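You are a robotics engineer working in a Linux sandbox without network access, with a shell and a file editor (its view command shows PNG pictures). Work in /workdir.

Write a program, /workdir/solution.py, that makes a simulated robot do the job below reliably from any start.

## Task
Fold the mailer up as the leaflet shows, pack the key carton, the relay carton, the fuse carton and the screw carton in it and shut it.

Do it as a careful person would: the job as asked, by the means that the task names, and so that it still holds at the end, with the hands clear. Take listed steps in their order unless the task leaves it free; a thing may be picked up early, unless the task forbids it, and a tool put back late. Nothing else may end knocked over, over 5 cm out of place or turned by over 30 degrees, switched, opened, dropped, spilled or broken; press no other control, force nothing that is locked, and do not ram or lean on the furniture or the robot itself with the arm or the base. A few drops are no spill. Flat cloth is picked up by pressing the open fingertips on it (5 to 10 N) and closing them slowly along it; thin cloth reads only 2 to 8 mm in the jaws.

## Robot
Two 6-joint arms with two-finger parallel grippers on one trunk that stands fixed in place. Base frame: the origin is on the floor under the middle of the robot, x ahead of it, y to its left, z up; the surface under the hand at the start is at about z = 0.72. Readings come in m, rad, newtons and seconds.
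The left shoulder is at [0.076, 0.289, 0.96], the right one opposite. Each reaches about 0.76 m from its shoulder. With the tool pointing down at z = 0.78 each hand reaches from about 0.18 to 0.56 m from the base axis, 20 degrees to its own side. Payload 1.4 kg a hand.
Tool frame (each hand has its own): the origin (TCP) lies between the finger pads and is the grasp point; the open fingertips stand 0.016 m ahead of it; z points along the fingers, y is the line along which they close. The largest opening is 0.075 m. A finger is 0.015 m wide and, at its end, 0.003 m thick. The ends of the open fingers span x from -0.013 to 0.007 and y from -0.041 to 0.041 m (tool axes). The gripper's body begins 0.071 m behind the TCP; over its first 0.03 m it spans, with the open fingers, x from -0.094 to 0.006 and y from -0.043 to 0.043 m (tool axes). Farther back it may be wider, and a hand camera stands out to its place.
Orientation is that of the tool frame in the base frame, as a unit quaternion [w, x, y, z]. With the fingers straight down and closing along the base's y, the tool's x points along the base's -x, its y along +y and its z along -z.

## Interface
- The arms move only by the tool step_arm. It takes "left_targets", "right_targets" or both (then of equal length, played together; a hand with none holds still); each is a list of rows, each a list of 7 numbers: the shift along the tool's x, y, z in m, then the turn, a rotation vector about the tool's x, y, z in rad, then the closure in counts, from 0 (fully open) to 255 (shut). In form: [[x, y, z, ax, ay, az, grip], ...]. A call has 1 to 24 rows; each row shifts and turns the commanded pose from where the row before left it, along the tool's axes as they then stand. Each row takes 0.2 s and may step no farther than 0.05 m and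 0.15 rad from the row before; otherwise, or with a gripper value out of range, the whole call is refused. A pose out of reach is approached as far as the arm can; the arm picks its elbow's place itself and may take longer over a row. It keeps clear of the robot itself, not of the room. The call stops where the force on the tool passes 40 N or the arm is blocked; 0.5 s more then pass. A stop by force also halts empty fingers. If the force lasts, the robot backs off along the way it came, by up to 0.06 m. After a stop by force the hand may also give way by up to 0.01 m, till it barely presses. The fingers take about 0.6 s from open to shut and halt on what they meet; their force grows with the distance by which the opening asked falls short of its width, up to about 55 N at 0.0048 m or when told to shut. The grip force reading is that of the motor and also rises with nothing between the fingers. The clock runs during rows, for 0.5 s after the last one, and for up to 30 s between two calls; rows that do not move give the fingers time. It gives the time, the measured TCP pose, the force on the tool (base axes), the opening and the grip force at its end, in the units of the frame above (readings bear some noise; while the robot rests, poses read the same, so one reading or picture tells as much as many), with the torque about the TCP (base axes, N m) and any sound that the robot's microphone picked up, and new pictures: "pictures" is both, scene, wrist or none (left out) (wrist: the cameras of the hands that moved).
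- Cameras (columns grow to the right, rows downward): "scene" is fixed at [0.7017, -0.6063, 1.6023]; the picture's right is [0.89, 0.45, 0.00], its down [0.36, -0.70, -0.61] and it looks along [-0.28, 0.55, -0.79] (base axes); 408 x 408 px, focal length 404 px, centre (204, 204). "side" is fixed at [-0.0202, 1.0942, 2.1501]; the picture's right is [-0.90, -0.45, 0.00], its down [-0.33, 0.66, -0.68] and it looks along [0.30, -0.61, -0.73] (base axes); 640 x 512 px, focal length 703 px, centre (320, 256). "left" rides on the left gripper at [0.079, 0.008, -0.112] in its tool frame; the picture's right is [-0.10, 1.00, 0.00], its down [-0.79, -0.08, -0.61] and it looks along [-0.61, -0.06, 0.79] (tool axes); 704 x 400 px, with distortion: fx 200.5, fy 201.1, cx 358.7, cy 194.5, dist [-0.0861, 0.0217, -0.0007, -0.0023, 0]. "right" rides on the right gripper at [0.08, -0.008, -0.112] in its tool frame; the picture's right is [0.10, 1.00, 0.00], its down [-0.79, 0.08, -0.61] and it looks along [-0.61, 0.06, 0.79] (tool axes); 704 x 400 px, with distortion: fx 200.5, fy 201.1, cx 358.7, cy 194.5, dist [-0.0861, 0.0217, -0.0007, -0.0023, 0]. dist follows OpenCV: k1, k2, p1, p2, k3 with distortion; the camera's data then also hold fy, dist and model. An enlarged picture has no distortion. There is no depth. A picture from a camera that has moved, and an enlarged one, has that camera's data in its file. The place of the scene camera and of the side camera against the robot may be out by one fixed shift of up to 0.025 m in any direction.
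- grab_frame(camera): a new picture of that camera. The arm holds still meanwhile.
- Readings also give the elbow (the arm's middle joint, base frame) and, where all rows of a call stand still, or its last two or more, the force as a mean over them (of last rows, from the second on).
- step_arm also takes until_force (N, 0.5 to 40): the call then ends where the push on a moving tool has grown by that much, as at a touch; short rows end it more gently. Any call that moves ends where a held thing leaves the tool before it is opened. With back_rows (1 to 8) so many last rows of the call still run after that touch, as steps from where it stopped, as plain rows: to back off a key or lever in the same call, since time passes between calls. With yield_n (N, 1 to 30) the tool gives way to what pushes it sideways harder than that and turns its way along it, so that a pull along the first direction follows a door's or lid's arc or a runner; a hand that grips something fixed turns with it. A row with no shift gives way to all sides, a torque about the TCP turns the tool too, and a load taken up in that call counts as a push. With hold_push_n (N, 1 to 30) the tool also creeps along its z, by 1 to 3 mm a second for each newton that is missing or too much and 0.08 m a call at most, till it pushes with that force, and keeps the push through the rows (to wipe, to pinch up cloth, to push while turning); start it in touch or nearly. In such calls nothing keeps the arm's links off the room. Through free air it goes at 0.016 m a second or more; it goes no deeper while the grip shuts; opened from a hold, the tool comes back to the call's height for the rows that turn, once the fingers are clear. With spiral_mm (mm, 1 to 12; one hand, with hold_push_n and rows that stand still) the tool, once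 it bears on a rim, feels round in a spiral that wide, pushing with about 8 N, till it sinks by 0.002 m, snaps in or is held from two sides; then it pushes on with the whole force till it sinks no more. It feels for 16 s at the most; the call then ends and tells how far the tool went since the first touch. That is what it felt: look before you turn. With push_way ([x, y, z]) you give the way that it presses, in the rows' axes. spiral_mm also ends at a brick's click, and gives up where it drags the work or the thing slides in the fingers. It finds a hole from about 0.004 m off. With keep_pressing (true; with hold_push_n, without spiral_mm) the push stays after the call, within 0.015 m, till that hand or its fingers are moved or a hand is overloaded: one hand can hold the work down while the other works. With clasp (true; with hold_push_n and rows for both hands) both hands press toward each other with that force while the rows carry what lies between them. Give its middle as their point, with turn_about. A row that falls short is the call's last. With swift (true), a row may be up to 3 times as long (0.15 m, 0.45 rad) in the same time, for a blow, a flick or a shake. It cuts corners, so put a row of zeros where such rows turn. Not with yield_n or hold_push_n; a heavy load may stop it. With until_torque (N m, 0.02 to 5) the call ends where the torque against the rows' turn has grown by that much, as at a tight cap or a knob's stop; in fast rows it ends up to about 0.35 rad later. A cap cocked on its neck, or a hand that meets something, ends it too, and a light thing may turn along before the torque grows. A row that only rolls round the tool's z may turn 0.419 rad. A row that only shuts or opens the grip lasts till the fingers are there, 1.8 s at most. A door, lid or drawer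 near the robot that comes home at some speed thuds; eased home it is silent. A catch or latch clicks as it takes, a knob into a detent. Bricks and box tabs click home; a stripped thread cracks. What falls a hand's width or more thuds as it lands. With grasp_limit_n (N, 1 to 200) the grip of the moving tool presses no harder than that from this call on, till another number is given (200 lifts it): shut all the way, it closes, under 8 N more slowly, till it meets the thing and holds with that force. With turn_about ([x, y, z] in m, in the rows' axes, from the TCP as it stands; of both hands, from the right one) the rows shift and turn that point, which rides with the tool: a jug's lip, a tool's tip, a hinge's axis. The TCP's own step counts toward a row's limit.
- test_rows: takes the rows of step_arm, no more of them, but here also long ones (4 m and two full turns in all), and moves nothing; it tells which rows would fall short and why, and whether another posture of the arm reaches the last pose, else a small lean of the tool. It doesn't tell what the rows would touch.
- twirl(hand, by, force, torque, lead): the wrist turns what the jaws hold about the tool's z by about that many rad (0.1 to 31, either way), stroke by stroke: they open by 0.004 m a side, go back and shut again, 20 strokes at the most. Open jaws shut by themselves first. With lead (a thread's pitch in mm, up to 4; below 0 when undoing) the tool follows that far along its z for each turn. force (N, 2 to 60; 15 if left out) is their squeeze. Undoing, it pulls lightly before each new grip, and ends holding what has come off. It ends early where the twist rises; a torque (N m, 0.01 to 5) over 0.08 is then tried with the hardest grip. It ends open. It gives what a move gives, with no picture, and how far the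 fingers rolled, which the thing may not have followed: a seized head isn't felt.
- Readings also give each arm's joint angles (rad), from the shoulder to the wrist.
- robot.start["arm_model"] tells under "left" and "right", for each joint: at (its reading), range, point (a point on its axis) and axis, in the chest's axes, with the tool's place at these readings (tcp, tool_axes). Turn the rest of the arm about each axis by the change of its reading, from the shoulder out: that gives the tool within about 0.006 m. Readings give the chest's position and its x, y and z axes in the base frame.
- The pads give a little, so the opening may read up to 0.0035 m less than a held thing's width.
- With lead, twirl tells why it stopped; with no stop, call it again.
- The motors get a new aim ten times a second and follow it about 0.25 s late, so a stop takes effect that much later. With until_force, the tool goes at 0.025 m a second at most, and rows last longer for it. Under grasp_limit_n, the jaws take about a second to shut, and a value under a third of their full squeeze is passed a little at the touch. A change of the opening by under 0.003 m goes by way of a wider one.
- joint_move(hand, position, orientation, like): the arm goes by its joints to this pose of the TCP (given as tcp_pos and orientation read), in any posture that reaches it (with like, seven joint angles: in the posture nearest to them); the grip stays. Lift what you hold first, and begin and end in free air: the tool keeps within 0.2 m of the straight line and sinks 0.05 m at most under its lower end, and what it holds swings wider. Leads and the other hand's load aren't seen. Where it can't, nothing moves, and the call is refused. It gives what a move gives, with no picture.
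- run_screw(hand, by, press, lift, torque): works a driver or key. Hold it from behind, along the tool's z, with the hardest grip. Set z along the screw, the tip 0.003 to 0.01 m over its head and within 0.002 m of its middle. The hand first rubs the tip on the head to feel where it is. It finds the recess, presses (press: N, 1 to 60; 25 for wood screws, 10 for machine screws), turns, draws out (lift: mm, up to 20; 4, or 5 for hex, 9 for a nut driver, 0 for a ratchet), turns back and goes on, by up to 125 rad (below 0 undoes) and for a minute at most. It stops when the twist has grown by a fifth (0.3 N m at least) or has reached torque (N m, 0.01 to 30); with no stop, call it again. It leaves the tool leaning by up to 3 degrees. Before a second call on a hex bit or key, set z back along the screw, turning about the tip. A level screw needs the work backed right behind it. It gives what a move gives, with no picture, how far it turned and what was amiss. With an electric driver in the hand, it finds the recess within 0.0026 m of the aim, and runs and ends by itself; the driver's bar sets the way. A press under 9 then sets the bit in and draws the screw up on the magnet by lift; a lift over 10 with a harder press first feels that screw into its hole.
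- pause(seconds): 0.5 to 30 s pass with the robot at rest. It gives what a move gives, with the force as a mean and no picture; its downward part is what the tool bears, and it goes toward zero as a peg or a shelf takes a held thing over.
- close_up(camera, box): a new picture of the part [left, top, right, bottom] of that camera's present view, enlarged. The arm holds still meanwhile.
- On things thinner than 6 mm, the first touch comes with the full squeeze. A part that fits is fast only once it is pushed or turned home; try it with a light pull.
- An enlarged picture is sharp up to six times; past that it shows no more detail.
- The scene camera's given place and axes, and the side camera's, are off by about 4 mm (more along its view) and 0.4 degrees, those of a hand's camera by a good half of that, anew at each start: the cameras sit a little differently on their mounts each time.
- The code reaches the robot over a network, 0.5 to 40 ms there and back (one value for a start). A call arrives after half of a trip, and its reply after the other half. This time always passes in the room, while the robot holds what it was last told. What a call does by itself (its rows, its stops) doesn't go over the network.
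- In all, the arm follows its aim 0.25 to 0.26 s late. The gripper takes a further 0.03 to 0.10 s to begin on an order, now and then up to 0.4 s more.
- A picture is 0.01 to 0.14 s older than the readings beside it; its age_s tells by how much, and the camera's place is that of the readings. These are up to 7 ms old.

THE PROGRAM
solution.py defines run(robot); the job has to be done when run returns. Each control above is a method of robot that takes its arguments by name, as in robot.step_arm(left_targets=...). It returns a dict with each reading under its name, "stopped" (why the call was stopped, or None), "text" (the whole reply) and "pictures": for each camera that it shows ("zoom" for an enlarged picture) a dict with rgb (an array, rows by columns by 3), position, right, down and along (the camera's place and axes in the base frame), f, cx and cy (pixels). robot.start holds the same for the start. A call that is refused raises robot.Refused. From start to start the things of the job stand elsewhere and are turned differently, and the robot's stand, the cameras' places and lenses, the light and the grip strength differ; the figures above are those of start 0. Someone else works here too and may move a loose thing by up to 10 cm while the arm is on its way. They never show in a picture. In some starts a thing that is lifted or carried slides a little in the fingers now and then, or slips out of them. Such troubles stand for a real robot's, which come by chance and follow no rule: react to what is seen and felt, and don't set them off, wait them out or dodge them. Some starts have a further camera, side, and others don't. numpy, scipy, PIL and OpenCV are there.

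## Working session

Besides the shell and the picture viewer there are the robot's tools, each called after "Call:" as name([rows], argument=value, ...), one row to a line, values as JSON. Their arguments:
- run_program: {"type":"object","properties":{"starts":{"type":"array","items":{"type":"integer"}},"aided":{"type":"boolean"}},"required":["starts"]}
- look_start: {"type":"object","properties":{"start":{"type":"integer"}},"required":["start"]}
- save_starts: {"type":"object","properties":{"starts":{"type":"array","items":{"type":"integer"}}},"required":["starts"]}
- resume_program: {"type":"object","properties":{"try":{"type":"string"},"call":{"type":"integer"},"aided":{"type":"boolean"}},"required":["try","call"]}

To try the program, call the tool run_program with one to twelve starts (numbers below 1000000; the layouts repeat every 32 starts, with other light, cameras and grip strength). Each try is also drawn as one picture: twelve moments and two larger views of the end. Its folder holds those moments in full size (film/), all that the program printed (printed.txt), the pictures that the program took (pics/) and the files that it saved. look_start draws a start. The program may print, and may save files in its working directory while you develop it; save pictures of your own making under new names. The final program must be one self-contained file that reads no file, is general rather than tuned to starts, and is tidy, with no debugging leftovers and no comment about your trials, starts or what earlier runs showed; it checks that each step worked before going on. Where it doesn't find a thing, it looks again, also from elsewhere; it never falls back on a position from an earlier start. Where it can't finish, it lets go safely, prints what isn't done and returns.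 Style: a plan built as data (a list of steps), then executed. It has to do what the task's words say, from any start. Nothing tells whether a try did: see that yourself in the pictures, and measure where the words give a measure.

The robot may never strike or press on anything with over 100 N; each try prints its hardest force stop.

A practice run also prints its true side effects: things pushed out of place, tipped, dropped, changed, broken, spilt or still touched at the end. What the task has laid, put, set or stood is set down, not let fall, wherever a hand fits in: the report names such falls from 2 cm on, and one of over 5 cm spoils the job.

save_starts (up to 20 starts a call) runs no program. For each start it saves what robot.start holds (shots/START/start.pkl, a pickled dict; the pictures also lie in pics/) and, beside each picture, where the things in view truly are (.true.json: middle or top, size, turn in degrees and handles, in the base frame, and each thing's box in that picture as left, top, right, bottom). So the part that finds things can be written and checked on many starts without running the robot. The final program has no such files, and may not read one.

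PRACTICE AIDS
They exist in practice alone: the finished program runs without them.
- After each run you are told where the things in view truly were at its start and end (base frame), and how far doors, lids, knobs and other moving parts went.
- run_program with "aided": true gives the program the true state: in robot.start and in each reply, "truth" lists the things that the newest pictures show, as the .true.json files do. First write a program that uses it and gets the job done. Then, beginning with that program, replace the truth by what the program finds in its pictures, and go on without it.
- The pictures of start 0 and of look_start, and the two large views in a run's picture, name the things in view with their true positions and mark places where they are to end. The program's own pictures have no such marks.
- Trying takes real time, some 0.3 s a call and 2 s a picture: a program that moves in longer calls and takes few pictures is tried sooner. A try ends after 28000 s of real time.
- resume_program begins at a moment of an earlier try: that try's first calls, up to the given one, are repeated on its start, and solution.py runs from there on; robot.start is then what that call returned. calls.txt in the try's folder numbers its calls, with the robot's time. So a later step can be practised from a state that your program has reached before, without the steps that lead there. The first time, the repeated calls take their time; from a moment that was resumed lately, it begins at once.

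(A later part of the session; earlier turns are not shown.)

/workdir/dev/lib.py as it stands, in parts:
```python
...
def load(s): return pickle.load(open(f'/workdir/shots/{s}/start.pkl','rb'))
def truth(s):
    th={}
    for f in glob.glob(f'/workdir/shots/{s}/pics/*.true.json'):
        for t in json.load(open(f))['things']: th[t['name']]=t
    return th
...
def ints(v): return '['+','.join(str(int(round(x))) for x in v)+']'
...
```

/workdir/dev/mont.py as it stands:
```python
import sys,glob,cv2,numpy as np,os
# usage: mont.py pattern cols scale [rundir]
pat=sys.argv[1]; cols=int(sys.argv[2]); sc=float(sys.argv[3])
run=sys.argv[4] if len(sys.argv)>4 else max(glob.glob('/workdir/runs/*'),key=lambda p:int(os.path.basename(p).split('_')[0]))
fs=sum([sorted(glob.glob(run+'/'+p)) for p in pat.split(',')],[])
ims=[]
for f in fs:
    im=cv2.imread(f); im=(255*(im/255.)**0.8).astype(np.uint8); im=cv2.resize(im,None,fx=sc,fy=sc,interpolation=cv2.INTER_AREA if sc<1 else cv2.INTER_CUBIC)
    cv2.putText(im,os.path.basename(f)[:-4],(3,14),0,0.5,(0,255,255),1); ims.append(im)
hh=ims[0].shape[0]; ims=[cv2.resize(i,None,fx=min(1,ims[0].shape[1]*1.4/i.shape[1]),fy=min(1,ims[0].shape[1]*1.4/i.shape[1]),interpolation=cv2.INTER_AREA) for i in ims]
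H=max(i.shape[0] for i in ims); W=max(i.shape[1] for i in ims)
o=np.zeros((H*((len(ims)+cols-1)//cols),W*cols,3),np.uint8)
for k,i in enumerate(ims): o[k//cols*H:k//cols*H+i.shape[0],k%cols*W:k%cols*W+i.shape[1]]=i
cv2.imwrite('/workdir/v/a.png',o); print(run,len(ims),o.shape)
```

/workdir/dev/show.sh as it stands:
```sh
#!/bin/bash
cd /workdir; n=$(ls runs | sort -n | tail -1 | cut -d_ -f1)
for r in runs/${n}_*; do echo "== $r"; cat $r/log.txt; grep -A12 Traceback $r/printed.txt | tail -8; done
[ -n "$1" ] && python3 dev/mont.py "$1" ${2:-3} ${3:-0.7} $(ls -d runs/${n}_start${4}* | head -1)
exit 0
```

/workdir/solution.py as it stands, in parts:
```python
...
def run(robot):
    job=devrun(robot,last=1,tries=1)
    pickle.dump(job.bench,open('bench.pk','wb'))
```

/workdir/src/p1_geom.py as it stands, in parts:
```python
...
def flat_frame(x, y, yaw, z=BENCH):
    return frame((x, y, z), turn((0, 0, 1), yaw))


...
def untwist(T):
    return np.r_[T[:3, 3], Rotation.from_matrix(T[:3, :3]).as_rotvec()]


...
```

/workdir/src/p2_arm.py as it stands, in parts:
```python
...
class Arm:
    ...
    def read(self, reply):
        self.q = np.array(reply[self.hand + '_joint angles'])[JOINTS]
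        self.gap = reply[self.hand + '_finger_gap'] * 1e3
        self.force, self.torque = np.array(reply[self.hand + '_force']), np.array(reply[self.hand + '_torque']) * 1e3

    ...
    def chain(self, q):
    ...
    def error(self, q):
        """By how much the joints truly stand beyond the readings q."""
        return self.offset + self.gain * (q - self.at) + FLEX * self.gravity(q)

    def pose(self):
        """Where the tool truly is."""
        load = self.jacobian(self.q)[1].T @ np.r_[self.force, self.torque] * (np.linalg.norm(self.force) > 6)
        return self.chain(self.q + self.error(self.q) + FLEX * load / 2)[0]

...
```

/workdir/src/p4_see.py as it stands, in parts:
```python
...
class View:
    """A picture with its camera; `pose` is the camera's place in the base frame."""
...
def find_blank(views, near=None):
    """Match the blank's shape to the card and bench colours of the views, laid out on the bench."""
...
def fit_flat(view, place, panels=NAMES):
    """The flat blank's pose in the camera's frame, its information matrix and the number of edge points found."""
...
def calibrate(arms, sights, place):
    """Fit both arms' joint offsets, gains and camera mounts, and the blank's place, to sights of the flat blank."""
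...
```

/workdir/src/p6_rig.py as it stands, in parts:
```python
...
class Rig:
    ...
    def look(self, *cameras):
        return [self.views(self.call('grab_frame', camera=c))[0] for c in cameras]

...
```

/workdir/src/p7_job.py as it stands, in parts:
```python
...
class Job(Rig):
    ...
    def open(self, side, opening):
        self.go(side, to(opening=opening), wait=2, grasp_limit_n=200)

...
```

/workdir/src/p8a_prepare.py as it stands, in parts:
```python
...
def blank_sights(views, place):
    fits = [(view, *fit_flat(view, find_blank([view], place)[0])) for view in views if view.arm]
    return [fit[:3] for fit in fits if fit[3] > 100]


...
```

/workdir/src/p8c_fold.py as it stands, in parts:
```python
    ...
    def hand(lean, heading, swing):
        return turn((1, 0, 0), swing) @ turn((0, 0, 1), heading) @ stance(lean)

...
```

Call:
run_program(starts=[44,47,61,50,39,33,38,58], aided=true)

```text
start 44: the program ran to its end; ended at 19 s after 21 calls; force stops 0; side effects: none; picture: runs/074_start44/film.png
truly, at the start (base frame, m): mailer middle [0.471, -0.148, 0.721], turned -122.0 degrees; key carton middle [0.496, 0.143, 0.728], turned -125.0 degrees; mailer inside top [0.474, -0.15, 0.723], turned -122.0 degrees; relay carton middle [0.604, 0.156, 0.73], turned -108.0 degrees; fuse carton middle [0.513, -0.479, 0.728], turned 66.0 degrees; screw carton middle [0.486, -0.406, 0.728], turned -165.0 degrees; display circuit board middle [0.413, 0.519, 0.738], turned -91.0 degrees; display circuit board middle [0.491, 0.519, 0.738], turned -89.0 degrees; hold-down bar middle [0.53, 0.408, 0.735], turned -90.0 degrees; hold-down bar middle [0.53, 0.363, 0.735], turned -90.0 degrees; mailer right wall top middle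 [0.38, -0.291, 0.721], turned to 0.0 degrees (shut 90.0, open 0.0); mailer right inner wall middle [0.361, -0.32, 0.721], turned to 0.0 degrees (shut 90.0, open 0.0); display circuit board middle [0.569, 0.519, 0.738], turned -91.0 degrees; mailer right outer wall middle [0.398, -0.262, 0.721], turned to 0.0 degrees (shut 90.0, open 0.0); foam parts rest middle [0.54, 0.518, 0.727], turned -90.0 degrees; mailer right front ear middle [0.325, -0.207, 0.721], turned to -0.0 degrees (shut 90.0, open 0.0)
truly, at the end (base frame, m): mailer middle [0.471, -0.148, 0.721], turned -122.0 degrees; key carton middle [0.496, 0.143, 0.728], turned -125.0 degrees; mailer inside top [0.474, -0.15, 0.723], turned -122.0 degrees; relay carton middle [0.604, 0.156, 0.73], turned -108.0 degrees; fuse carton middle [0.513, -0.479, 0.728], turned 66.0 degrees; screw carton middle [0.486, -0.406, 0.728], turned -165.0 degrees; display circuit board middle [0.413, 0.519, 0.738], turned -91.0 degrees; display circuit board middle [0.491, 0.519, 0.738], turned -89.0 degrees; mailer right inner wall middle [0.361, -0.32, 0.721], turned to 0.0 degrees (shut 90.0, open 0.0); hold-down bar middle [0.53, 0.408, 0.735], turned -90.0 degrees; mailer right wall top middle [0.38, -0.291, 0.721], turned to 0.0 degrees (shut 90.0, open 0.0); hold-down bar middle [0.53, 0.363, 0.735], turned -90.0 degrees; mailer right back ear middle [0.48, -0.305, 0.721], turned to 0.0 degrees (shut 90.0, open 0.0); mailer right outer wall middle [0.398, -0.262, 0.721], turned to 0.0 degrees (shut 90.0, open 0.0); display circuit board middle [0.569, 0.519, 0.738], turned -91.0 degrees; foam parts rest middle [0.54, 0.518, 0.727], turned -90.0 degrees
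truly, parts that move: mailer right wall top turns from 90 (shut) to 0 (open) degrees: 0 at the start, 0 to 0 on the way, 0 at the end; mailer right inner wall turns from 90 (shut) to 0 (open) degrees: 0 at the start, 0 to 0 on the way, 0 at the end; mailer right outer wall turns from 90 (shut) to 0 (open) degrees: 0 at the start, 0 to 0 on the way, 0 at the end; mailer right front ear turns from 90 (shut) to 0 (open) degrees: -0 at the start, -0 to -0 on the way, -0 at the end; mailer left front ear turns from 90 (shut) to 0 (open) degrees: -0 at the start, -0 to -0 on the way, -0 at the end; mailer right back ear turns from 90 (shut) to 0 (open) degrees: 0 at the start, 0 to 0 on the way, 0 at the end; mailer front wall turns from 90 (shut) to 0 (open) degrees: 0 at the start, 0 to 0 on the way, 0 at the end; mailer left outer wall turns from 90 (shut) to 0 (open) degrees: 0 at the start, 0 to 0 on the way, 0 at the end

start 47: the program ran to its end; ended at 19 s after 21 calls; force stops 0; side effects: none; picture: runs/074_start47/film.png
truly, at the start (base frame, m): mailer middle [0.357, -0.035, 0.721], turned -78.0 degrees; key carton middle [0.498, 0.245, 0.728], turned -33.0 degrees; mailer inside top [0.361, -0.034, 0.723], turned -78.0 degrees; relay carton middle [0.553, 0.352, 0.73], turned 73.0 degrees; fuse carton middle [0.618, -0.274, 0.728], turned -126.0 degrees; screw carton middle [0.532, -0.245, 0.728], turned -4.0 degrees; mailer left wall top middle [0.323, 0.132, 0.721], turned to 0.0 degrees (shut 90.0, open 0.0); mailer left inner wall middle [0.316, 0.165, 0.721], turned to 0.0 degrees (shut 90.0, open 0.0); mailer left outer wall middle [0.33, 0.097, 0.721], turned to 0.0 degrees (shut 90.0, open 0.0); mailer left back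 ear middle [0.421, 0.108, 0.721], turned to 0.0 degrees (shut 90.0, open 0.0); mailer left front ear middle [0.242, 0.072, 0.721], turned to -0.0 degrees (shut 90.0, open 0.0); mailer left lid wing middle [0.515, 0.116, 0.721], turned to 0.0 degrees (shut 90.0, open 0.0); mailer back wall middle [0.448, -0.016, 0.721], turned to -0.0 degrees (shut 90.0, open 0.0); mailer front wall middle [0.266, -0.053, 0.721], turned to 0.0 degrees (shut 90.0, open 0.0); mailer lid middle [0.538, 0.002, 0.721], turned to -0.0 degrees (shut 90.0, open 0.0); scrap tray middle [0.38, -0.565, 0.735], turned -90.0 degrees
truly, at the end (base frame, m): mailer middle [0.357, -0.035, 0.721], turned -78.0 degrees; key carton middle [0.498, 0.245, 0.728], turned -33.0 degrees; mailer inside top [0.361, -0.034, 0.723], turned -78.0 degrees; relay carton middle [0.553, 0.352, 0.73], turned 73.0 degrees; fuse carton middle [0.618, -0.274, 0.728], turned -126.0 degrees; screw carton middle [0.532, -0.245, 0.728], turned -4.0 degrees; hold-down bar middle [0.43, 0.513, 0.735], turned -90.0 degrees; scrap tray middle [0.38, -0.565, 0.735], turned -90.0 degrees; hold-down bar middle [0.43, 0.558, 0.735], turned -90.0 degrees; mailer right inner wall middle [0.398, -0.235, 0.721], turned to 0.0 degrees (shut 90.0, open 0.0); display circuit board middle [0.391, 0.669, 0.738], turned -89.0 degrees; display circuit board middle [0.313, 0.669, 0.738], turned -91.0 degrees; display circuit board middle [0.469, 0.669, 0.738], turned -91.0 degrees; mailer right wall top middle [0.391, -0.201, 0.721], turned to 0.0 degrees (shut 90.0, open 0.0); foam parts rest middle [0.44, 0.668, 0.727], turned -90.0 degrees; rubber key strip middle [0.525, 0.67, 0.735], turned -89.0 degrees
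truly, parts that move: mailer left wall top turns from 90 (shut) to 0 (open) degrees: 0 at the start, 0 to 0 on the way, 0 at the end; mailer left inner wall turns from 90 (shut) to 0 (open) degrees: 0 at the start, 0 to 0 on the way, 0 at the end; mailer left outer wall turns from 90 (shut) to 0 (open) degrees: 0 at the start, 0 to 0 on the way, 0 at the end; mailer left back ear turns from 90 (shut) to 0 (open) degrees: 0 at the start, 0 to 0 on the way, 0 at the end; mailer left front ear turns from 90 (shut) to 0 (open) degrees: -0 at the start, -0 to -0 on the way, -0 at the end; mailer left lid wing turns from 90 (shut) to 0 (open) degrees: 0 at the start, 0 to 0 on the way, 0 at the end; mailer back wall turns from 90 (shut) to 0 (open) degrees: -0 at the start, -0 to -0 on the way, -0 at the end; mailer front wall turns from 90 (shut) to 0 (open) degrees: 0 at the start, 0 to 0 on the way, 0 at the end

start 61: the program ran to its end; ended at 18 s after 15 calls; force stops 0; side effects: none; picture: runs/074_start61/film.png
truly, at the start (base frame, m): mailer middle [0.379, -0.306, 0.721], turned -109.0 degrees; key carton middle [0.363, 0.286, 0.728], turned 148.0 degrees; mailer inside top [0.383, -0.307, 0.723], turned -109.0 degrees; relay carton middle [0.222, 0.209, 0.73], turned 162.0 degrees; fuse carton middle [0.329, -0.036, 0.728], turned 135.0 degrees; screw carton middle [0.231, -0.27, 0.728], turned 50.0 degrees; mailer front wall middle [0.291, -0.275, 0.721], turned to 0.0 degrees (shut 90.0, open 0.0); mailer right outer wall middle [0.334, -0.433, 0.721], turned to 0.0 degrees (shut 90.0, open 0.0); mailer right front ear middle [0.25, -0.395, 0.721], turned to -0.0 degrees (shut 90.0, open 0.0); mailer right wall top middle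 [0.323, -0.466, 0.721], turned to 0.0 degrees (shut 90.0, open 0.0); mailer back wall middle [0.467, -0.336, 0.721], turned to -0.0 degrees (shut 90.0, open 0.0); mailer right back ear middle [0.423, -0.456, 0.721], turned to 0.0 degrees (shut 90.0, open 0.0); mailer right inner wall middle [0.311, -0.498, 0.721], turned to 0.0 degrees (shut 90.0, open 0.0); mailer left front ear middle [0.335, -0.155, 0.721], turned to -0.0 degrees (shut 90.0, open 0.0); mailer left outer wall middle [0.424, -0.178, 0.721], turned to 0.0 degrees (shut 90.0, open 0.0); mailer left back ear middle [0.508, -0.216, 0.721], turned to 0.0 degrees (shut 90.0, open 0.0)
truly, at the end (base frame, m): mailer middle [0.379, -0.306, 0.721], turned -109.0 degrees; key carton middle [0.363, 0.286, 0.728], turned 148.0 degrees; mailer inside top [0.383, -0.307, 0.723], turned -109.0 degrees; relay carton middle [0.222, 0.209, 0.73], turned 162.0 degrees; fuse carton middle [0.329, -0.036, 0.728], turned 135.0 degrees; screw carton middle [0.231, -0.27, 0.728], turned 50.0 degrees; mailer left inner wall middle [0.447, -0.113, 0.721], turned to 0.0 degrees (shut 90.0, open 0.0); mailer right inner wall middle [0.311, -0.498, 0.721], turned to 0.0 degrees (shut 90.0, open 0.0); mailer left wall top middle [0.435, -0.145, 0.721], turned to 0.0 degrees (shut 90.0, open 0.0); mailer right wall top middle [0.323, -0.466, 0.721], turned to 0.0 degrees (shut 90.0, open 0.0); mailer left outer wall middle [0.424, -0.178, 0.721], turned to 0.0 degrees (shut 90.0, open 0.0); mailer left front ear middle [0.335, -0.155, 0.721], turned to -0.0 degrees (shut 90.0, open 0.0); mailer right outer wall middle [0.334, -0.433, 0.721], turned to 0.0 degrees (shut 90.0, open 0.0); mailer right front ear middle [0.25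, -0.395, 0.721], turned to -0.0 degrees (shut 90.0, open 0.0); scrap tray middle [0.33, -0.615, 0.735], turned -90.0 degrees; mailer left back ear middle [0.508, -0.216, 0.721], turned to 0.0 degrees (shut 90.0, open 0.0)
truly, parts that move: mailer front wall turns from 90 (shut) to 0 (open) degrees: 0 at the start, 0 to 0 on the way, 0 at the end; mailer right outer wall turns from 90 (shut) to 0 (open) degrees: 0 at the start, 0 to 0 on the way, 0 at the end; mailer right front ear turns from 90 (shut) to 0 (open) degrees: -0 at the start, -0 to -0 on the way, -0 at the end; mailer right wall top turns from 90 (shut) to 0 (open) degrees: 0 at the start, 0 to 0 on the way, 0 at the end; mailer back wall turns from 90 (shut) to 0 (open) degrees: -0 at the start, -0 to -0 on the way, -0 at the end; mailer right back ear turns from 90 (shut) to 0 (open) degrees: 0 at the start, 0 to 0 on the way, 0 at the end; mailer right inner wall turns from 90 (shut) to 0 (open) degrees: 0 at the start, 0 to 0 on the way, 0 at the end; mailer left front ear turns from 90 (shut) to 0 (open) degrees: -0 at the start, -0 to -0 on the way, -0 at the end
Could not find the mailer and the cartons: a pose was out of reach

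start 50: the program ran to its end; ended at 47 s after 39 calls; force stops 0; side effects: none; picture: runs/074_start50/film.png
truly, at the start (base frame, m): mailer middle [0.308, -0.212, 0.721], turned -132.0 degrees; key carton middle [0.381, 0.232, 0.728], turned -131.0 degrees; mailer inside top [0.311, -0.215, 0.723], turned -132.0 degrees; relay carton middle [0.352, 0.069, 0.73], turned 161.0 degrees; fuse carton middle [0.233, -0.535, 0.728], turned 101.0 degrees; screw carton middle [0.265, -0.446, 0.728], turned 13.0 degrees; mailer right back ear middle [0.292, -0.368, 0.721], turned to 0.0 degrees (shut 90.0, open 0.0); mailer left front ear middle [0.325, -0.056, 0.721], turned to -0.0 degrees (shut 90.0, open 0.0); mailer front wall middle [0.239, -0.151, 0.721], turned to 0.0 degrees (shut 90.0, open 0.0); mailer right outer wall middle [0.219, -0.313, 0.721], turned to 0.0 degrees (shut 90.0, open 0.0); mailer right wall top middle [0.195, -0.339, 0.721], turned to 0.0 degrees (shut 90.0, open 0.0); mailer right lid wing middle [0.37, -0.422, 0.721], turned to 0.0 degrees (shut 90.0, open 0.0); mailer right inner wall middle [0.173, -0.365, 0.721], turned to 0.0 degrees (shut 90.0, open 0.0); mailer back wall middle [0.378, -0.274, 0.721], turned to -0.0 degrees (shut 90.0, open 0.0); mailer left outer wall middle [0.398, -0.112, 0.721], turned to 0.0 degrees (shut 90.0, open 0.0); mailer left wall top middle [0.422, -0.086, 0.721], turned to 0.0 degrees (shut 90.0, open 0.0)
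truly, at the end (base frame, m): mailer middle [0.308, -0.212, 0.721], turned -132.0 degrees; key carton middle [0.381, 0.232, 0.728], turned -131.0 degrees; mailer inside top [0.311, -0.215, 0.723], turned -132.0 degrees; relay carton middle [0.352, 0.069, 0.73], turned 161.0 degrees; fuse carton middle [0.233, -0.535, 0.728], turned 101.0 degrees; screw carton middle [0.265, -0.446, 0.728], turned 13.0 degrees; mailer left inner wall middle [0.444, -0.06, 0.721], turned to 0.0 degrees (shut 90.0, open 0.0); mailer left wall top middle [0.422, -0.086, 0.721], turned to 0.0 degrees (shut 90.0, open 0.0); mailer right inner wall middle [0.173, -0.365, 0.721], turned to 0.0 degrees (shut 90.0, open 0.0); mailer right wall top middle [0.195, -0.339, 0.721], turned to 0.0 degrees (shut 90.0, open 0.0); mailer left outer wall middle [0.398, -0.112, 0.721], turned to 0.0 degrees (shut 90.0, open 0.0); mailer right outer wall middle [0.219, -0.313, 0.721], turned to 0.0 degrees (shut 90.0, open 0.0); mailer left front ear middle [0.325, -0.056, 0.721], turned to -0.0 degrees (shut 90.0, open 0.0); mailer right front ear middle [0.155, -0.246, 0.721], turned to -0.0 degrees (shut 90.0, open 0.0); mailer right back ear middle [0.292, -0.368, 0.721], turned to 0.0 degrees (shut 90.0, open 0.0); mailer left back ear middle [0.462, -0.178, 0.721], turned to 0.0 degrees (shut 90.0, open 0.0)
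truly, parts that move: mailer right back ear turns from 90 (shut) to 0 (open) degrees: 0 at the start, 0 to 0 on the way, 0 at the end; mailer left front ear turns from 90 (shut) to 0 (open) degrees: -0 at the start, -0 to -0 on the way, -0 at the end; mailer front wall turns from 90 (shut) to 0 (open) degrees: 0 at the start, 0 to 0 on the way, 0 at the end; mailer right outer wall turns from 90 (shut) to 0 (open) degrees: 0 at the start, 0 to 0 on the way, 0 at the end; mailer right wall top turns from 90 (shut) to 0 (open) degrees: 0 at the start, 0 to 0 on the way, 0 at the end; mailer right lid wing turns from 90 (shut) to 0 (open) degrees: 0 at the start, 0 to 0 on the way, 0 at the end; mailer right inner wall turns from 90 (shut) to 0 (open) degrees: 0 at the start, 0 to 0 on the way, 0 at the end; mailer back wall turns from 90 (shut) to 0 (open) degrees: -0 at the start, -0 to -0 on the way, -0 at the end
Could not find the mailer and the cartons: the fuse carton is not seen
Could not get the hands clear: a pose was out of reach

start 39: the program ran to its end; ended at 28 s after 27 calls; force stops 0; side effects: none; picture: runs/074_start39/film.png
truly, at the start (base frame, m): mailer middle [0.376, -0.102, 0.721], turned -134.0 degrees; key carton middle [0.401, 0.208, 0.728], turned -137.0 degrees; mailer inside top [0.378, -0.104, 0.723], turned -134.0 degrees; relay carton middle [0.229, 0.207, 0.73], turned -106.0 degrees; fuse carton middle [0.34, -0.528, 0.728], turned -3.0 degrees; screw carton middle [0.334, -0.367, 0.728], turned 134.0 degrees; mailer right back ear middle [0.352, -0.257, 0.721], turned to 0.0 degrees (shut 90.0, open 0.0); mailer front wall middle [0.309, -0.037, 0.721], turned to 0.0 degrees (shut 90.0, open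 0.0); mailer right wall top middle [0.257, -0.223, 0.721], turned to 0.0 degrees (shut 90.0, open 0.0); mailer right inner wall middle [0.233, -0.247, 0.721], turned to 0.0 degrees (shut 90.0, open 0.0); mailer right outer wall middle [0.281, -0.198, 0.721], turned to 0.0 degrees (shut 90.0, open 0.0); mailer right lid wing middle [0.427, -0.314, 0.721], turned to 0.0 degrees (shut 90.0, open 0.0); mailer left front ear middle [0.4, 0.054, 0.721], turned to -0.0 degrees (shut 90.0, open 0.0); mailer right front ear middle [0.221, -0.128, 0.721], turned to -0.0 degrees (shut 90.0, open 0.0); mailer back wall middle [0.442, -0.167, 0.721], turned to -0.0 degrees (shut 90.0, open 0.0); mailer left outer wall middle [0.47, -0.005, 0.721], turned to 0.0 degrees (shut 90.0, open 0.0)
truly, at the end (base frame, m): mailer middle [0.376, -0.102, 0.721], turned -134.0 degrees; key carton middle [0.401, 0.208, 0.728], turned -137.0 degrees; mailer inside top [0.378, -0.104, 0.723], turned -134.0 degrees; relay carton middle [0.229, 0.207, 0.73], turned -106.0 degrees; fuse carton middle [0.34, -0.528, 0.728], turned -3.0 degrees; screw carton middle [0.334, -0.367, 0.728], turned 134.0 degrees; hold-down bar middle [0.38, 0.363, 0.735], turned -90.0 degrees; mailer right lid wing middle [0.427, -0.314, 0.721], turned to 0.0 degrees (shut 90.0, open 0.0); hold-down bar middle [0.38, 0.408, 0.735], turned -90.0 degrees; mailer right back ear middle [0.352, -0.257, 0.721], turned to 0.0 degrees (shut 90.0, open 0.0); leaflet middle [0.684, 0.264, 0.853], turned -91.0 degrees; mailer right inner wall middle [0.233, -0.247, 0.721], turned to 0.0 degrees (shut 90.0, open 0.0); display circuit board middle [0.419, 0.519, 0.738], turned -91.0 degrees; mailer right wall top middle [0.257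, -0.223, 0.721], turned to 0.0 degrees (shut 90.0, open 0.0); rubber key strip middle [0.475, 0.52, 0.735], turned -89.0 degrees; rubber key strip middle [0.509, 0.518, 0.735], turned -91.0 degrees
truly, parts that move: mailer right back ear turns from 90 (shut) to 0 (open) degrees: 0 at the start, 0 to 0 on the way, 0 at the end; mailer front wall turns from 90 (shut) to 0 (open) degrees: 0 at the start, 0 to 0 on the way, 0 at the end; mailer right wall top turns from 90 (shut) to 0 (open) degrees: 0 at the start, 0 to 0 on the way, 0 at the end; mailer right inner wall turns from 90 (shut) to 0 (open) degrees: 0 at the start, 0 to 0 on the way, 0 at the end; mailer right outer wall turns from 90 (shut) to 0 (open) degrees: 0 at the start, 0 to 0 on the way, 0 at the end; mailer right lid wing turns from 90 (shut) to 0 (open) degrees: 0 at the start, 0 to 0 on the way, 0 at the end; mailer left front ear turns from 90 (shut) to 0 (open) degrees: -0 at the start, -0 to -0 on the way, -0 at the end; mailer right front ear turns from 90 (shut) to 0 (open) degrees: -0 at the start, -0 to -0 on the way, -0 at the end
Could not find the mailer and the cartons: the blank was not seen well enough
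Could not get the hands clear: a pose was out of reach

start 33: the program ran to its end; ended at 28 s after 27 calls; force stops 0; side effects: none; picture: runs/074_start33/film.png
truly, at the start (base frame, m): mailer middle [0.371, -0.068, 0.721], turned 26.0 degrees; key carton middle [0.3, 0.309, 0.728], turned -125.0 degrees; mailer inside top [0.37, -0.064, 0.723], turned 26.0 degrees; relay carton middle [0.448, 0.264, 0.73], turned 140.0 degrees; fuse carton middle [0.485, -0.236, 0.728], turned 113.0 degrees; screw carton middle [0.416, -0.372, 0.728], turned 98.0 degrees; mailer lid middle [0.292, 0.098, 0.721], turned to -0.0 degrees (shut 90.0, open 0.0); mailer back wall middle [0.331, 0.016, 0.721], turned to -0.0 degrees (shut 90.0, open 0.0); mailer right lid wing middle [0.395, 0.149, 0.721], turned to 0.0 degrees (shut 90.0, open 0.0); mailer tuck flap middle [0.254, 0.177, 0.721], turned to -0.0 degrees (shut 90.0, open 0.0); mailer right back ear middle [0.447, 0.07, 0.721], turned to 0.0 degrees (shut 90.0, open 0.0); mailer left lid wing middle [0.187, 0.049, 0.721], turned to 0.0 degrees (shut 90.0, open 0.0); mailer left back ear middle [0.217, -0.04, 0.721], turned to 0.0 degrees (shut 90.0, open 0.0); mailer right outer wall middle [0.493, -0.01, 0.721], turned to 0.0 degrees (shut 90.0, open 0.0); mailer left front ear middle [0.296, -0.206, 0.721], turned to -0.0 degrees (shut 90.0, open 0.0); mailer left outer wall middle [0.25, -0.126, 0.721], turned to 0.0 degrees (shut 90.0, open 0.0)
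truly, at the end (base frame, m): mailer middle [0.371, -0.068, 0.721], turned 26.0 degrees; key carton middle [0.3, 0.309, 0.728], turned -125.0 degrees; mailer inside top [0.37, -0.064, 0.723], turned 26.0 degrees; relay carton middle [0.448, 0.264, 0.73], turned 140.0 degrees; fuse carton middle [0.485, -0.236, 0.728], turned 113.0 degrees; screw carton middle [0.416, -0.372, 0.728], turned 98.0 degrees; mailer front wall middle [0.412, -0.152, 0.721], turned to 0.0 degrees (shut 90.0, open 0.0); mailer left front ear middle [0.296, -0.206, 0.721], turned to -0.0 degrees (shut 90.0, open 0.0); mailer right front ear middle [0.526, -0.096, 0.721], turned to -0.0 degrees (shut 90.0, open 0.0); leaflet middle [0.623, 0.371, 0.853], turned -88.0 degrees; mailer right lid wing middle [0.395, 0.149, 0.721], turned to 0.0 degrees (shut 90.0, open 0.0); hold-down bar middle [0.33, 0.513, 0.735], turned -90.0 degrees; mailer tuck flap middle [0.254, 0.177, 0.721], turned to -0.0 degrees (shut 90.0, open 0.0); hold-down bar middle [0.33, 0.558, 0.735], turned -90.0 degrees; mailer left outer wall middle [0.25, -0.126, 0.721], turned to 0.0 degrees (shut 90.0, open 0.0); mailer lid middle [0.292, 0.098, 0.721], turned to -0.0 degrees (shut 90.0, open 0.0)
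truly, parts that move: mailer lid turns from 90 (shut) to 0 (open) degrees: -0 at the start, -0 to -0 on the way, -0 at the end; mailer back wall turns from 90 (shut) to 0 (open) degrees: -0 at the start, -0 to -0 on the way, -0 at the end; mailer right lid wing turns from 90 (shut) to 0 (open) degrees: 0 at the start, 0 to 0 on the way, 0 at the end; mailer tuck flap turns from 90 (shut) to 0 (open) degrees: -0 at the start, -0 to -0 on the way, -0 at the end; mailer right back ear turns from 90 (shut) to 0 (open) degrees: 0 at the start, 0 to 0 on the way, 0 at the end; mailer left lid wing turns from 90 (shut) to 0 (open) degrees: 0 at the start, 0 to 0 on the way, 0 at the end; mailer left back ear turns from 90 (shut) to 0 (open) degrees: 0 at the start, 0 to 0 on the way, 0 at the end; mailer right outer wall turns from 90 (shut) to 0 (open) degrees: 0 at the start, 0 to 0 on the way, 0 at the end
Could not find the mailer and the cartons: the blank was not seen well enough
Could not get the hands clear: a pose was out of reach

start 38: the program ran to its end; ended at 28 s after 27 calls; force stops 0; side effects: none; picture: runs/074_start38/film.png
truly, at the start (base frame, m): mailer middle [0.478, 0.012, 0.721], turned -132.0 degrees; key carton middle [0.561, 0.252, 0.728], turned 180.0 degrees; mailer inside top [0.481, 0.009, 0.723], turned -132.0 degrees; relay carton middle [0.445, 0.27, 0.73], turned 63.0 degrees; fuse carton middle [0.384, -0.325, 0.728], turned -68.0 degrees; screw carton middle [0.448, -0.25, 0.728], turned -49.0 degrees; mailer front wall middle [0.409, 0.073, 0.721], turned to 0.0 degrees (shut 90.0, open 0.0); mailer right front ear middle [0.325, -0.023, 0.721], turned to -0.0 degrees (shut 90.0, open 0.0); mailer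 left front ear middle [0.494, 0.168, 0.721], turned to -0.0 degrees (shut 90.0, open 0.0); mailer right inner wall middle [0.343, -0.141, 0.721], turned to 0.0 degrees (shut 90.0, open 0.0); mailer right outer wall middle [0.388, -0.089, 0.721], turned to 0.0 degrees (shut 90.0, open 0.0); mailer right wall top middle [0.365, -0.116, 0.721], turned to 0.0 degrees (shut 90.0, open 0.0); mailer left outer wall middle [0.568, 0.113, 0.721], turned to 0.0 degrees (shut 90.0, open 0.0); mailer right back ear middle [0.462, -0.145, 0.721], turned to 0.0 degrees (shut 90.0, open 0.0); mailer left wall top middle [0.591, 0.139, 0.721], turned to 0.0 degrees (shut 90.0, open 0.0); mailer back wall middle [0.548, -0.05, 0.721], turned to -0.0 degrees (shut 90.0, open 0.0)
truly, at the end (base frame, m): mailer middle [0.478, 0.012, 0.721], turned -132.0 degrees; key carton middle [0.561, 0.252, 0.728], turned 180.0 degrees; mailer inside top [0.481, 0.009, 0.723], turned -132.0 degrees; relay carton middle [0.445, 0.27, 0.73], turned 63.0 degrees; fuse carton middle [0.384, -0.325, 0.728], turned -68.0 degrees; screw carton middle [0.448, -0.25, 0.728], turned -49.0 degrees; hold-down bar middle [0.53, 0.463, 0.735], turned -90.0 degrees; hold-down bar middle [0.53, 0.508, 0.735], turned -90.0 degrees; mailer left front ear middle [0.494, 0.168, 0.721], turned to -0.0 degrees (shut 90.0, open 0.0); scrap tray middle [0.48, -0.615, 0.735], turned -90.0 degrees; display circuit board middle [0.491, 0.619, 0.738], turned -89.0 degrees; mailer left inner wall middle [0.613, 0.164, 0.721], turned to 0.0 degrees (shut 90.0, open 0.0); display circuit board middle [0.413, 0.619, 0.738], turned -91.0 degrees; mailer left wall top middle [0.591, 0.139, 0.721], turned to 0.0 degrees (shut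 90.0, open 0.0); mailer right lid wing middle [0.54, -0.198, 0.721], turned to 0.0 degrees (shut 90.0, open 0.0); display circuit board middle [0.569, 0.619, 0.738], turned -91.0 degrees
truly, parts that move: mailer front wall turns from 90 (shut) to 0 (open) degrees: 0 at the start, 0 to 0 on the way, 0 at the end; mailer right front ear turns from 90 (shut) to 0 (open) degrees: -0 at the start, -0 to -0 on the way, -0 at the end; mailer left front ear turns from 90 (shut) to 0 (open) degrees: -0 at the start, -0 to -0 on the way, -0 at the end; mailer right inner wall turns from 90 (shut) to 0 (open) degrees: 0 at the start, 0 to 0 on the way, 0 at the end; mailer right outer wall turns from 90 (shut) to 0 (open) degrees: 0 at the start, 0 to 0 on the way, 0 at the end; mailer right wall top turns from 90 (shut) to 0 (open) degrees: 0 at the start, 0 to 0 on the way, 0 at the end; mailer left outer wall turns from 90 (shut) to 0 (open) degrees: 0 at the start, 0 to 0 on the way, 0 at the end; mailer right back ear turns from 90 (shut) to 0 (open) degrees: 0 at the start, 0 to 0 on the way, 0 at the end
Could not find the mailer and the cartons: the blank was not seen well enough
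Could not get the hands clear: a pose was out of reach

start 58: the program ran to its end; ended at 19 s after 21 calls; force stops 0; side effects: none; picture: runs/074_start58/film.png
truly, at the start (base frame, m): mailer middle [0.355, 0.025, 0.721], turned -106.0 degrees; key carton middle [0.499, 0.452, 0.728], turned 132.0 degrees; mailer inside top [0.359, 0.024, 0.723], turned -106.0 degrees; relay carton middle [0.342, 0.319, 0.73], turned -81.0 degrees; fuse carton middle [0.426, -0.242, 0.728], turned -170.0 degrees; screw carton middle [0.311, -0.264, 0.728], turned -131.0 degrees; mailer right outer wall middle [0.318, -0.105, 0.721], turned to 0.0 degrees (shut 90.0, open 0.0); mailer right wall top middle [0.308, -0.138, 0.721], turned to 0.0 degrees (shut 90.0, open 0.0); mailer right front ear middle [0.232, -0.072, 0.721], turned to -0.0 degrees (shut 90.0, open 0.0); mailer right inner wall middle [0.298, -0.171, 0.721], turned to 0.0 degrees (shut 90.0, open 0.0); mailer right back ear middle [0.408, -0.123, 0.721], turned to 0.0 degrees (shut 90.0, open 0.0); mailer front wall middle [0.266, 0.051, 0.721], turned to 0.0 degrees (shut 90.0, open 0.0); mailer back wall middle [0.445, -0.001, 0.721], turned to -0.0 degrees (shut 90.0, open 0.0); mailer right lid wing middle [0.501, -0.137, 0.721], turned to 0.0 degrees (shut 90.0, open 0.0); mailer left front ear middle [0.302, 0.173, 0.721], turned to -0.0 degrees (shut 90.0, open 0.0); mailer lid middle [0.532, -0.026, 0.721], turned to -0.0 degrees (shut 90.0, open 0.0)
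truly, at the end (base frame, m): mailer middle [0.355, 0.025, 0.721], turned -106.0 degrees; key carton middle [0.499, 0.452, 0.728], turned 132.0 degrees; mailer inside top [0.359, 0.024, 0.723], turned -106.0 degrees; relay carton middle [0.342, 0.319, 0.73], turned -81.0 degrees; fuse carton middle [0.426, -0.242, 0.728], turned -170.0 degrees; screw carton middle [0.311, -0.264, 0.728], turned -131.0 degrees; scrap tray middle [0.38, -0.515, 0.735], turned -90.0 degrees; hold-down bar middle [0.43, 0.563, 0.735], turned -90.0 degrees; hold-down bar middle [0.43, 0.608, 0.735], turned -90.0 degrees; mailer left inner wall middle [0.412, 0.221, 0.721], turned to 0.0 degrees (shut 90.0, open 0.0); display circuit board middle [0.391, 0.719, 0.738], turned -89.0 degrees; display circuit board middle [0.469, 0.719, 0.738], turned -91.0 degrees; mailer left wall top middle [0.402, 0.188, 0.721], turned to 0.0 degrees (shut 90.0, open 0.0); display circuit board middle [0.313, 0.719, 0.738], turned -91.0 degrees; foam parts rest middle [0.44, 0.718, 0.727], turned -90.0 degrees; rubber key strip middle [0.525, 0.72, 0.735], turned -89.0 degrees
truly, parts that move: mailer right outer wall turns from 90 (shut) to 0 (open) degrees: 0 at the start, 0 to 0 on the way, 0 at the end; mailer right wall top turns from 90 (shut) to 0 (open) degrees: 0 at the start, 0 to 0 on the way, 0 at the end; mailer right front ear turns from 90 (shut) to 0 (open) degrees: -0 at the start, -0 to -0 on the way, -0 at the end; mailer right inner wall turns from 90 (shut) to 0 (open) degrees: 0 at the start, 0 to 0 on the way, 0 at the end; mailer right back ear turns from 90 (shut) to 0 (open) degrees: 0 at the start, 0 to 0 on the way, 0 at the end; mailer front wall turns from 90 (shut) to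 0 (open) degrees: 0 at the start, 0 to 0 on the way, 0 at the end; mailer back wall turns from 90 (shut) to 0 (open) degrees: -0 at the start, -0 to -0 on the way, -0 at the end; mailer right lid wing turns from 90 (shut) to 0 (open) degrees: 0 at the start, 0 to 0 on the way, 0 at the end
```

```bash
cd /workdir; dev/show.sh
```

```text
== runs/074_start33
0 survey() #0-21 FAIL the blank was not seen well enough
      d[-3,6],-0.7
  #27 28s - R[-21,-229,208] e[-221,-199,88] F[-4,2,-1] !!room[ 0.57  1.27  0.46  1.78  1.47 -1.64] L[165,358,232] e[365,388,112] F[2,-1,2] !!room[1.46 1.14 0.65 1.63 1.99 3.47]  | right hand out of reach, approached as far as the arm can: row 5 (row 5: joint 4 at its end (1 is at the shoulder); short by 0.012 m and 0.017 rad)
END 2 27
== runs/074_start38
0 survey() #0-21 FAIL the blank was not seen well enough
      d[-2,-4],1.0
  #27 28s - R[363,209,228] e[163,239,108] F[-1,2,2] L[-243,-241,216] e[-43,-211,96] F[1,-1,0] !!room[ 0.14  1.32  0.3   1.63  1.13 -0.76]  | left hand out of reach, approached as far as the arm can: row 3 (row 3: joint 4 at its end (1 is at the shoulder); short by 0.011 m and 0.035 rad)
END 2 27
== runs/074_start39
0 survey() #0-21 FAIL the blank was not seen well enough
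      d[-8,5],0.0
  #27 28s - R[213,183,208] e[13,213,88] F[-1,2,0] L[-337,-240,205] e[-137,-210,85] F[0,-1,1] !!room[ 0.36  1.3   0.33  1.63  1.06 -0.61]  | left hand out of reach, approached as far as the arm can: row 5 (row 5: joint 4 at its end (1 is at the shoulder); short by 0.022 m and 0.052 rad)
END 2 27
== runs/074_start44
  locate k [494,144] d[-2,1],0
  locate r [600,159] d[-4,3],1
  locate f [517,-475] d[4,4],-0
  locate s [488,-404] d[2,2],-0
0 survey #0 19s d[-2,-2],0.1 cpu13
  edge328 goal[406,-70]
END 0 21
== runs/074_start47
  locate k [514,229] d[16,-16],-2
  locate r [567,337] d[14,-15],-3
  locate f [615,-290] d[-3,-16],-3
  locate s [532,-256] d[0,-11],-2
0 survey #0 19s d[11,6],-1.9 cpu14
  edge231 goal[395,-70]
END 0 21
== runs/074_start50
  locate k [385,229] d[4,-3],-1
  locate r [354,63] d[2,-6],-1
0 survey() #0-33 FAIL the fuse carton is not seen
      d[5,2],-0.8
  #39 47s - R[191,-4,143] e[-9,26,23] F[1,1,-1] L[-196,-43,112] e[4,-13,-8] F[-1,2,-1] !!room[ 0.6   1.23  0.41  1.46  1.04 -0.29]  | right hand out of reach, approached as far as the arm can: row 14 (row 14: the arm would meet the robot's body; short by 0.011 m and 0.105 rad)
END 2 39
== runs/074_start58
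  locate k [499,456] d[0,4],-0
  locate r [345,321] d[3,2],-0
  locate f [431,-238] d[5,4],0
  locate s [316,-262] d[5,2],0
0 survey #0 19s d[-2,4],0.2 cpu14
  edge232 goal[395,-70]
END 0 21
== runs/074_start61
  #7 7s survey:34 R[-24,42,101] e[-1,-3,1] F[-1,-1,1] !!room[ 0.05  0.19  2.37  0.17  1.43 -2.08] L[-321,-70,99] e[1,0,-1] F[1,2,0]  | right hand out of reach, approached as far as the arm can: row 6 (row 6: joint 6 at its end (1 is at the shoulder); short by 0.003 m and 0.017 rad)
0 survey() #0-7 FAIL a pose was out of reach
      d[-15,-20],-2.0
  #10 9s - L[-324,-69,102] e[-3,1,4] F[2,1,0] R[-22,38,94] e[1,-3,-6] F[0,0,1] !!room[ 0.06  0.18  2.37  0.19  1.44 -2.05] 
  #11 11s - L[-324,-84,175] e[-4,-1,4] F[0,-1,0] R[-15,29,168] e[-1,-3,-4] F[0,0,-1] !!room[ 0.05 -0.04  2.24  0.54  1.43 -2.06] 
  #14 14s - R[-16,31,172] e[-2,-1,-1] F[0,0,-1] !!room[ 0.05 -0.04  2.24  0.54  1.43 -2.06] L[-322,-83,175] e[-1,0,4] F[0,-1,-1] 
END 2 15
```

```bash
cd /workdir; ls runs/074_start33/pics | head -12; cat runs/074_start33/pics/*002*.json | head -c 900; echo; sed -n 1,24p runs/074_start33/full.txt | cut -c1-160; ls runs/074_start33
```

```text
000_left.json
000_left.png
000_right.json
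000_right.png
000_scene.json
000_scene.png
000_side.json
000_side.png
001_scene.json
001_scene.png
002_left.json
002_left.png
{"position": [0.2446, 0.0934, 1.0445], "right": [0.0971, 0.9953, 0.0053], "down": [0.7795, -0.0794, 0.6214], "along": [0.6189, -0.0562, -0.7835], "f": 200.5, "cx": 358.7, "cy": 194.5, "fy": 201.1, "dist": [-0.0861, 0.0217, -0.0007, -0.0023, 0], "model": "radial", "age_s": 0.038}
#0 t: 0.0
left_tcp_pos: [0.3253, 0.0858, 0.9331]
left_orientation: [0.005, 0.0, 1.0, 0.002]
left_force: [0.0, -0.5, 0.6]
left_torque: [0.02, 0.0, 0.01]
left_finger_gap: 0.0748
left_grasp_force: 0.1
left_joint angles: [0.609, 0.405, 0.0, 1.52, 1.21, 1.58, 0.609]
left_elbow: [0.1621, 0.2299, 1.2034]
right_tcp_pos: [0.2866, -0.1706, 1.0109]
right_orientation: [0.001, 0.0, 1.0, 0.006]
right_force: [-0.1, 0.7, 0.1]
right_torque: [0.04, 0.04, 0.04]
right_finger_gap: 0.0749
right_grasp_force: 0.0
right_joint angles: [0.442, 0.106, 0.0, 1.592, 1.438, 1.56, 0.44]
right_elbow: [0.1016, -0.2785, 1.2261]
chest position: [-0.0002, -0.0, 0.9599]
chest axes: [[1.0, 0.0, 0.0], [0.0, 1.0, 0.0], [0.0, 0.0, 1.0]]

#1 taken

#2 taken

bench.pk
calls.txt
film
film.png
full.txt
log.txt
pics
printed.txt
solution.py
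trace.txt
z021.png
```

```bash
cd /workdir; cat > dev/replay.py <<'E'
"""Rebuilds the views of a recorded run."""
from lib import *
import re,os
def replies(run):
    out=[]
    for b in re.split(r'^#\d+ ',open(run+'/full.txt').read(),flags=re.M)[1:]:
        r={}
        for l in b.split('\n'):
            k,_,v=l.partition(': ')
            try: r[k]=json.loads(v)
            except Exception: pass
        out.append(r)
    return out
def pic(f):
    p=json.load(open(f[:-4]+'.json')); p['rgb']=cv2.imread(f)[:,:,::-1].copy(); return p
def survey_views(run,n=21):
    s=int(run.split('start')[-1]); R=replies(run); st=load(s%32)
    arms={h:Arm(st,h) for h in HANDS}; calls=[l.split()[-1] for l in open(run+'/calls.txt')]
    files=[f for f in sorted(glob.glob(run+'/pics/*.png')) if not os.path.basename(f).startswith('000')]; V=[]
    for k,r in enumerate(R[:n+1]):
        if 'left_tcp_pos' in r:
            for a in arms.values(): a.read(r)
        elif k and calls[k-1]=='grab_frame':
            f=files.pop(0); V.append(View(pic(f),arms.get(f.split('_')[-1][:-4])))
    return arms,V,truth(s%32)
E
cat > dev/t20.py <<'E'
from replay import *
for s in (33,38,39,44,47,58):
    arms,V,th=survey_views(f'/workdir/runs/074_start{s}'); m=th['mailer']; M=flat_frame(*np.array(m['centre'][:2])*1e3,m['yaw'])
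    P=find_blank(V[:3])[0]; S=blank_sights(V[:3],P); P,e0=calibrate(arms,S,P); o=[]
    for v in V[3:]:
        v.pose=v.arm.chain(v.q+v.arm.error(v.q))[0]@v.arm.mount
        B=find_blank([v],P)[0]; T,info,n=fit_flat(v,B); d=untwist(inv(M)@v.pose@T); o.append(f'{v.arm.hand[0]}{n}{ints(d[:3])}{ints(d[3:]*57)}')
        if n>100: S.append((v,T,info))
    P,e=calibrate(arms,S,P); print(s,len(S),round(e0,2),round(e,2),*o)
    res=[untwist(inv(v.arm.chain(v.q+v.arm.error(v.q))[0]@v.arm.mount)@P@inv(T)) for v,T,_ in S]
    print('   ',*[f'{np.linalg.norm(r[:3]):.1f}/{np.linalg.norm(r[3:])*57:.1f}' for r in res])
E
cd dev; python3 t20.py
```

```text
33 14 0.15 28.67 l316[-4,-2,-2][1,0,2] r222[2,-5,-2][0,0,2] l275[-1,-7,3][-1,1,2] r187[0,-11,-4][-2,0,1] l297[-1,-4,0][0,1,2] r360[1,-8,-2][-1,0,1] l271[-1,-4,-3][1,2,2] r279[-1,-13,-8][-1,-2,1] l343[16,-1,-9][2,0,2] r319[-10,-9,-4][-1,0,2] l125[19,-2,-13][2,0,2] r160[-38,-13,-139][-47,6,13]
    2.4/0.2 1.9/0.3 0.9/0.7 0.5/0.1 1.9/0.7 0.6/0.2 0.4/0.4 0.7/0.4 0.5/0.3 0.8/0.1 1.1/0.7 1.4/0.4 4.4/0.6 349.4/48.3
38 12 2.31 0.98 l282[-1,-14,3][0,1,-2] r268[-2,-20,7][-1,0,-2] l260[-4,-18,0][-1,2,-1] r236[-9,-25,12][-3,1,-1] l190[-1,-14,2][0,1,-1] r226[-5,-22,8][-2,0,-2] l279[0,-15,2][1,2,-1] r228[-10,-24,11][-3,-2,-1] l156[11,-27,-7][-1,1,-2] r78[-17,5,-19][7,-6,-7] l66[-104,50,-232][-47,15,16] r144[-23,-2,7][0,0,-2]
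    1.1/0.3 1.8/0.2 0.7/0.2 0.9/0.3 0.5/0.2 0.8/0.2 1.0/0.3 0.1/0.2 1.0/0.2 0.7/0.2 1.5/0.6 3.7/0.7
39 14 0.19 15.63 l226[10,-17,5][0,0,0] r274[13,-14,8][0,0,0] l198[13,-19,4][0,-1,0] r240[11,-19,7][-1,1,0] l284[13,-18,5][0,0,0] r320[11,-15,10][0,0,-1] l307[22,-15,6][-1,-1,0] r269[1,-19,18][-1,-1,-1] l245[21,-8,-6][-1,0,0] r310[5,-19,10][0,0,0] l127[198,206,-304][-22,19,13] r172[-2,-19,11][0,0,-1]
    0.7/0.2 1.0/0.2 1.1/0.3 0.5/0.4 0.8/0.2 0.7/0.2 0.3/0.2 0.8/0.5 0.9/0.3 3.0/0.1 2.1/0.2 1.6/0.2 508.8/31.5 2.1/0.5
44 13 0.09 1.02 l263[6,0,5][0,-1,0] r318[-1,-1,1][0,0,0] l275[3,2,5][0,-1,0] r295[0,0,1][0,0,0] l185[4,2,5][0,-1,0] r314[-1,1,2][0,0,0] l306[3,2,5][0,-1,0] r282[0,0,2][0,0,0] l140[1,-1,3][0,0,0] r271[0,-1,1][0,0,0] l0[-91,20,0][0,0,-9] r269[2,0,-1][0,0,0]
    1.0/0.4 0.6/0.1 0.7/0.5 0.7/0.2 1.6/0.4 0.7/0.1 1.7/0.4 0.9/0.3 0.5/0.2 0.3/0.1 3.2/0.3 1.3/0.3 1.1/0.3
47 14 0.13 1.14 l295[-5,7,3][0,0,-1] r281[-5,-7,1][0,0,-1] l263[-7,8,0][0,0,-1] r227[-4,-6,3][-1,1,-1] l256[-5,7,3][0,0,-1] r231[-3,-5,2][0,1,-1] l302[-1,5,3][0,0,-1] r318[-6,-3,5][-1,1,-1] l256[-3,-1,-4][0,0,-1] r222[-4,-3,2][0,0,-1] l117[1,-1,-3][-1,0,-1] r160[-4,0,4][-1,0,-1]
    0.6/0.2 0.9/0.3 0.5/0.5 0.8/0.3 1.3/0.4 1.0/0.4 0.8/0.4 0.9/0.4 0.7/0.3 0.8/0.1 1.2/0.2 1.2/0.3 2.0/0.3 4.5/0.6
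58 14 0.28 1.16 l310[9,-14,5][0,0,0] r281[10,-12,1][0,0,0] l243[12,-10,7][1,-1,1] r240[8,-15,2][0,1,0] l258[11,-12,6][0,-1,1] r254[8,-15,3][0,0,0] l341[17,-12,8][-1,0,0] r342[-1,-19,7][0,0,0] l255[12,-5,-1][0,1,1] r245[-2,-15,-3][0,-1,0] l168[10,1,-3][-1,1,1] r116[-10,-12,-2][0,0,0]
    1.7/0.2 1.2/0.2 0.7/0.4 0.8/0.3 1.6/0.5 0.6/0.3 0.5/0.4 0.5/0.3 0.5/0.2 0.9/0.5 1.5/0.5 1.3/0.4 5.5/0.9 3.7/0.3
```

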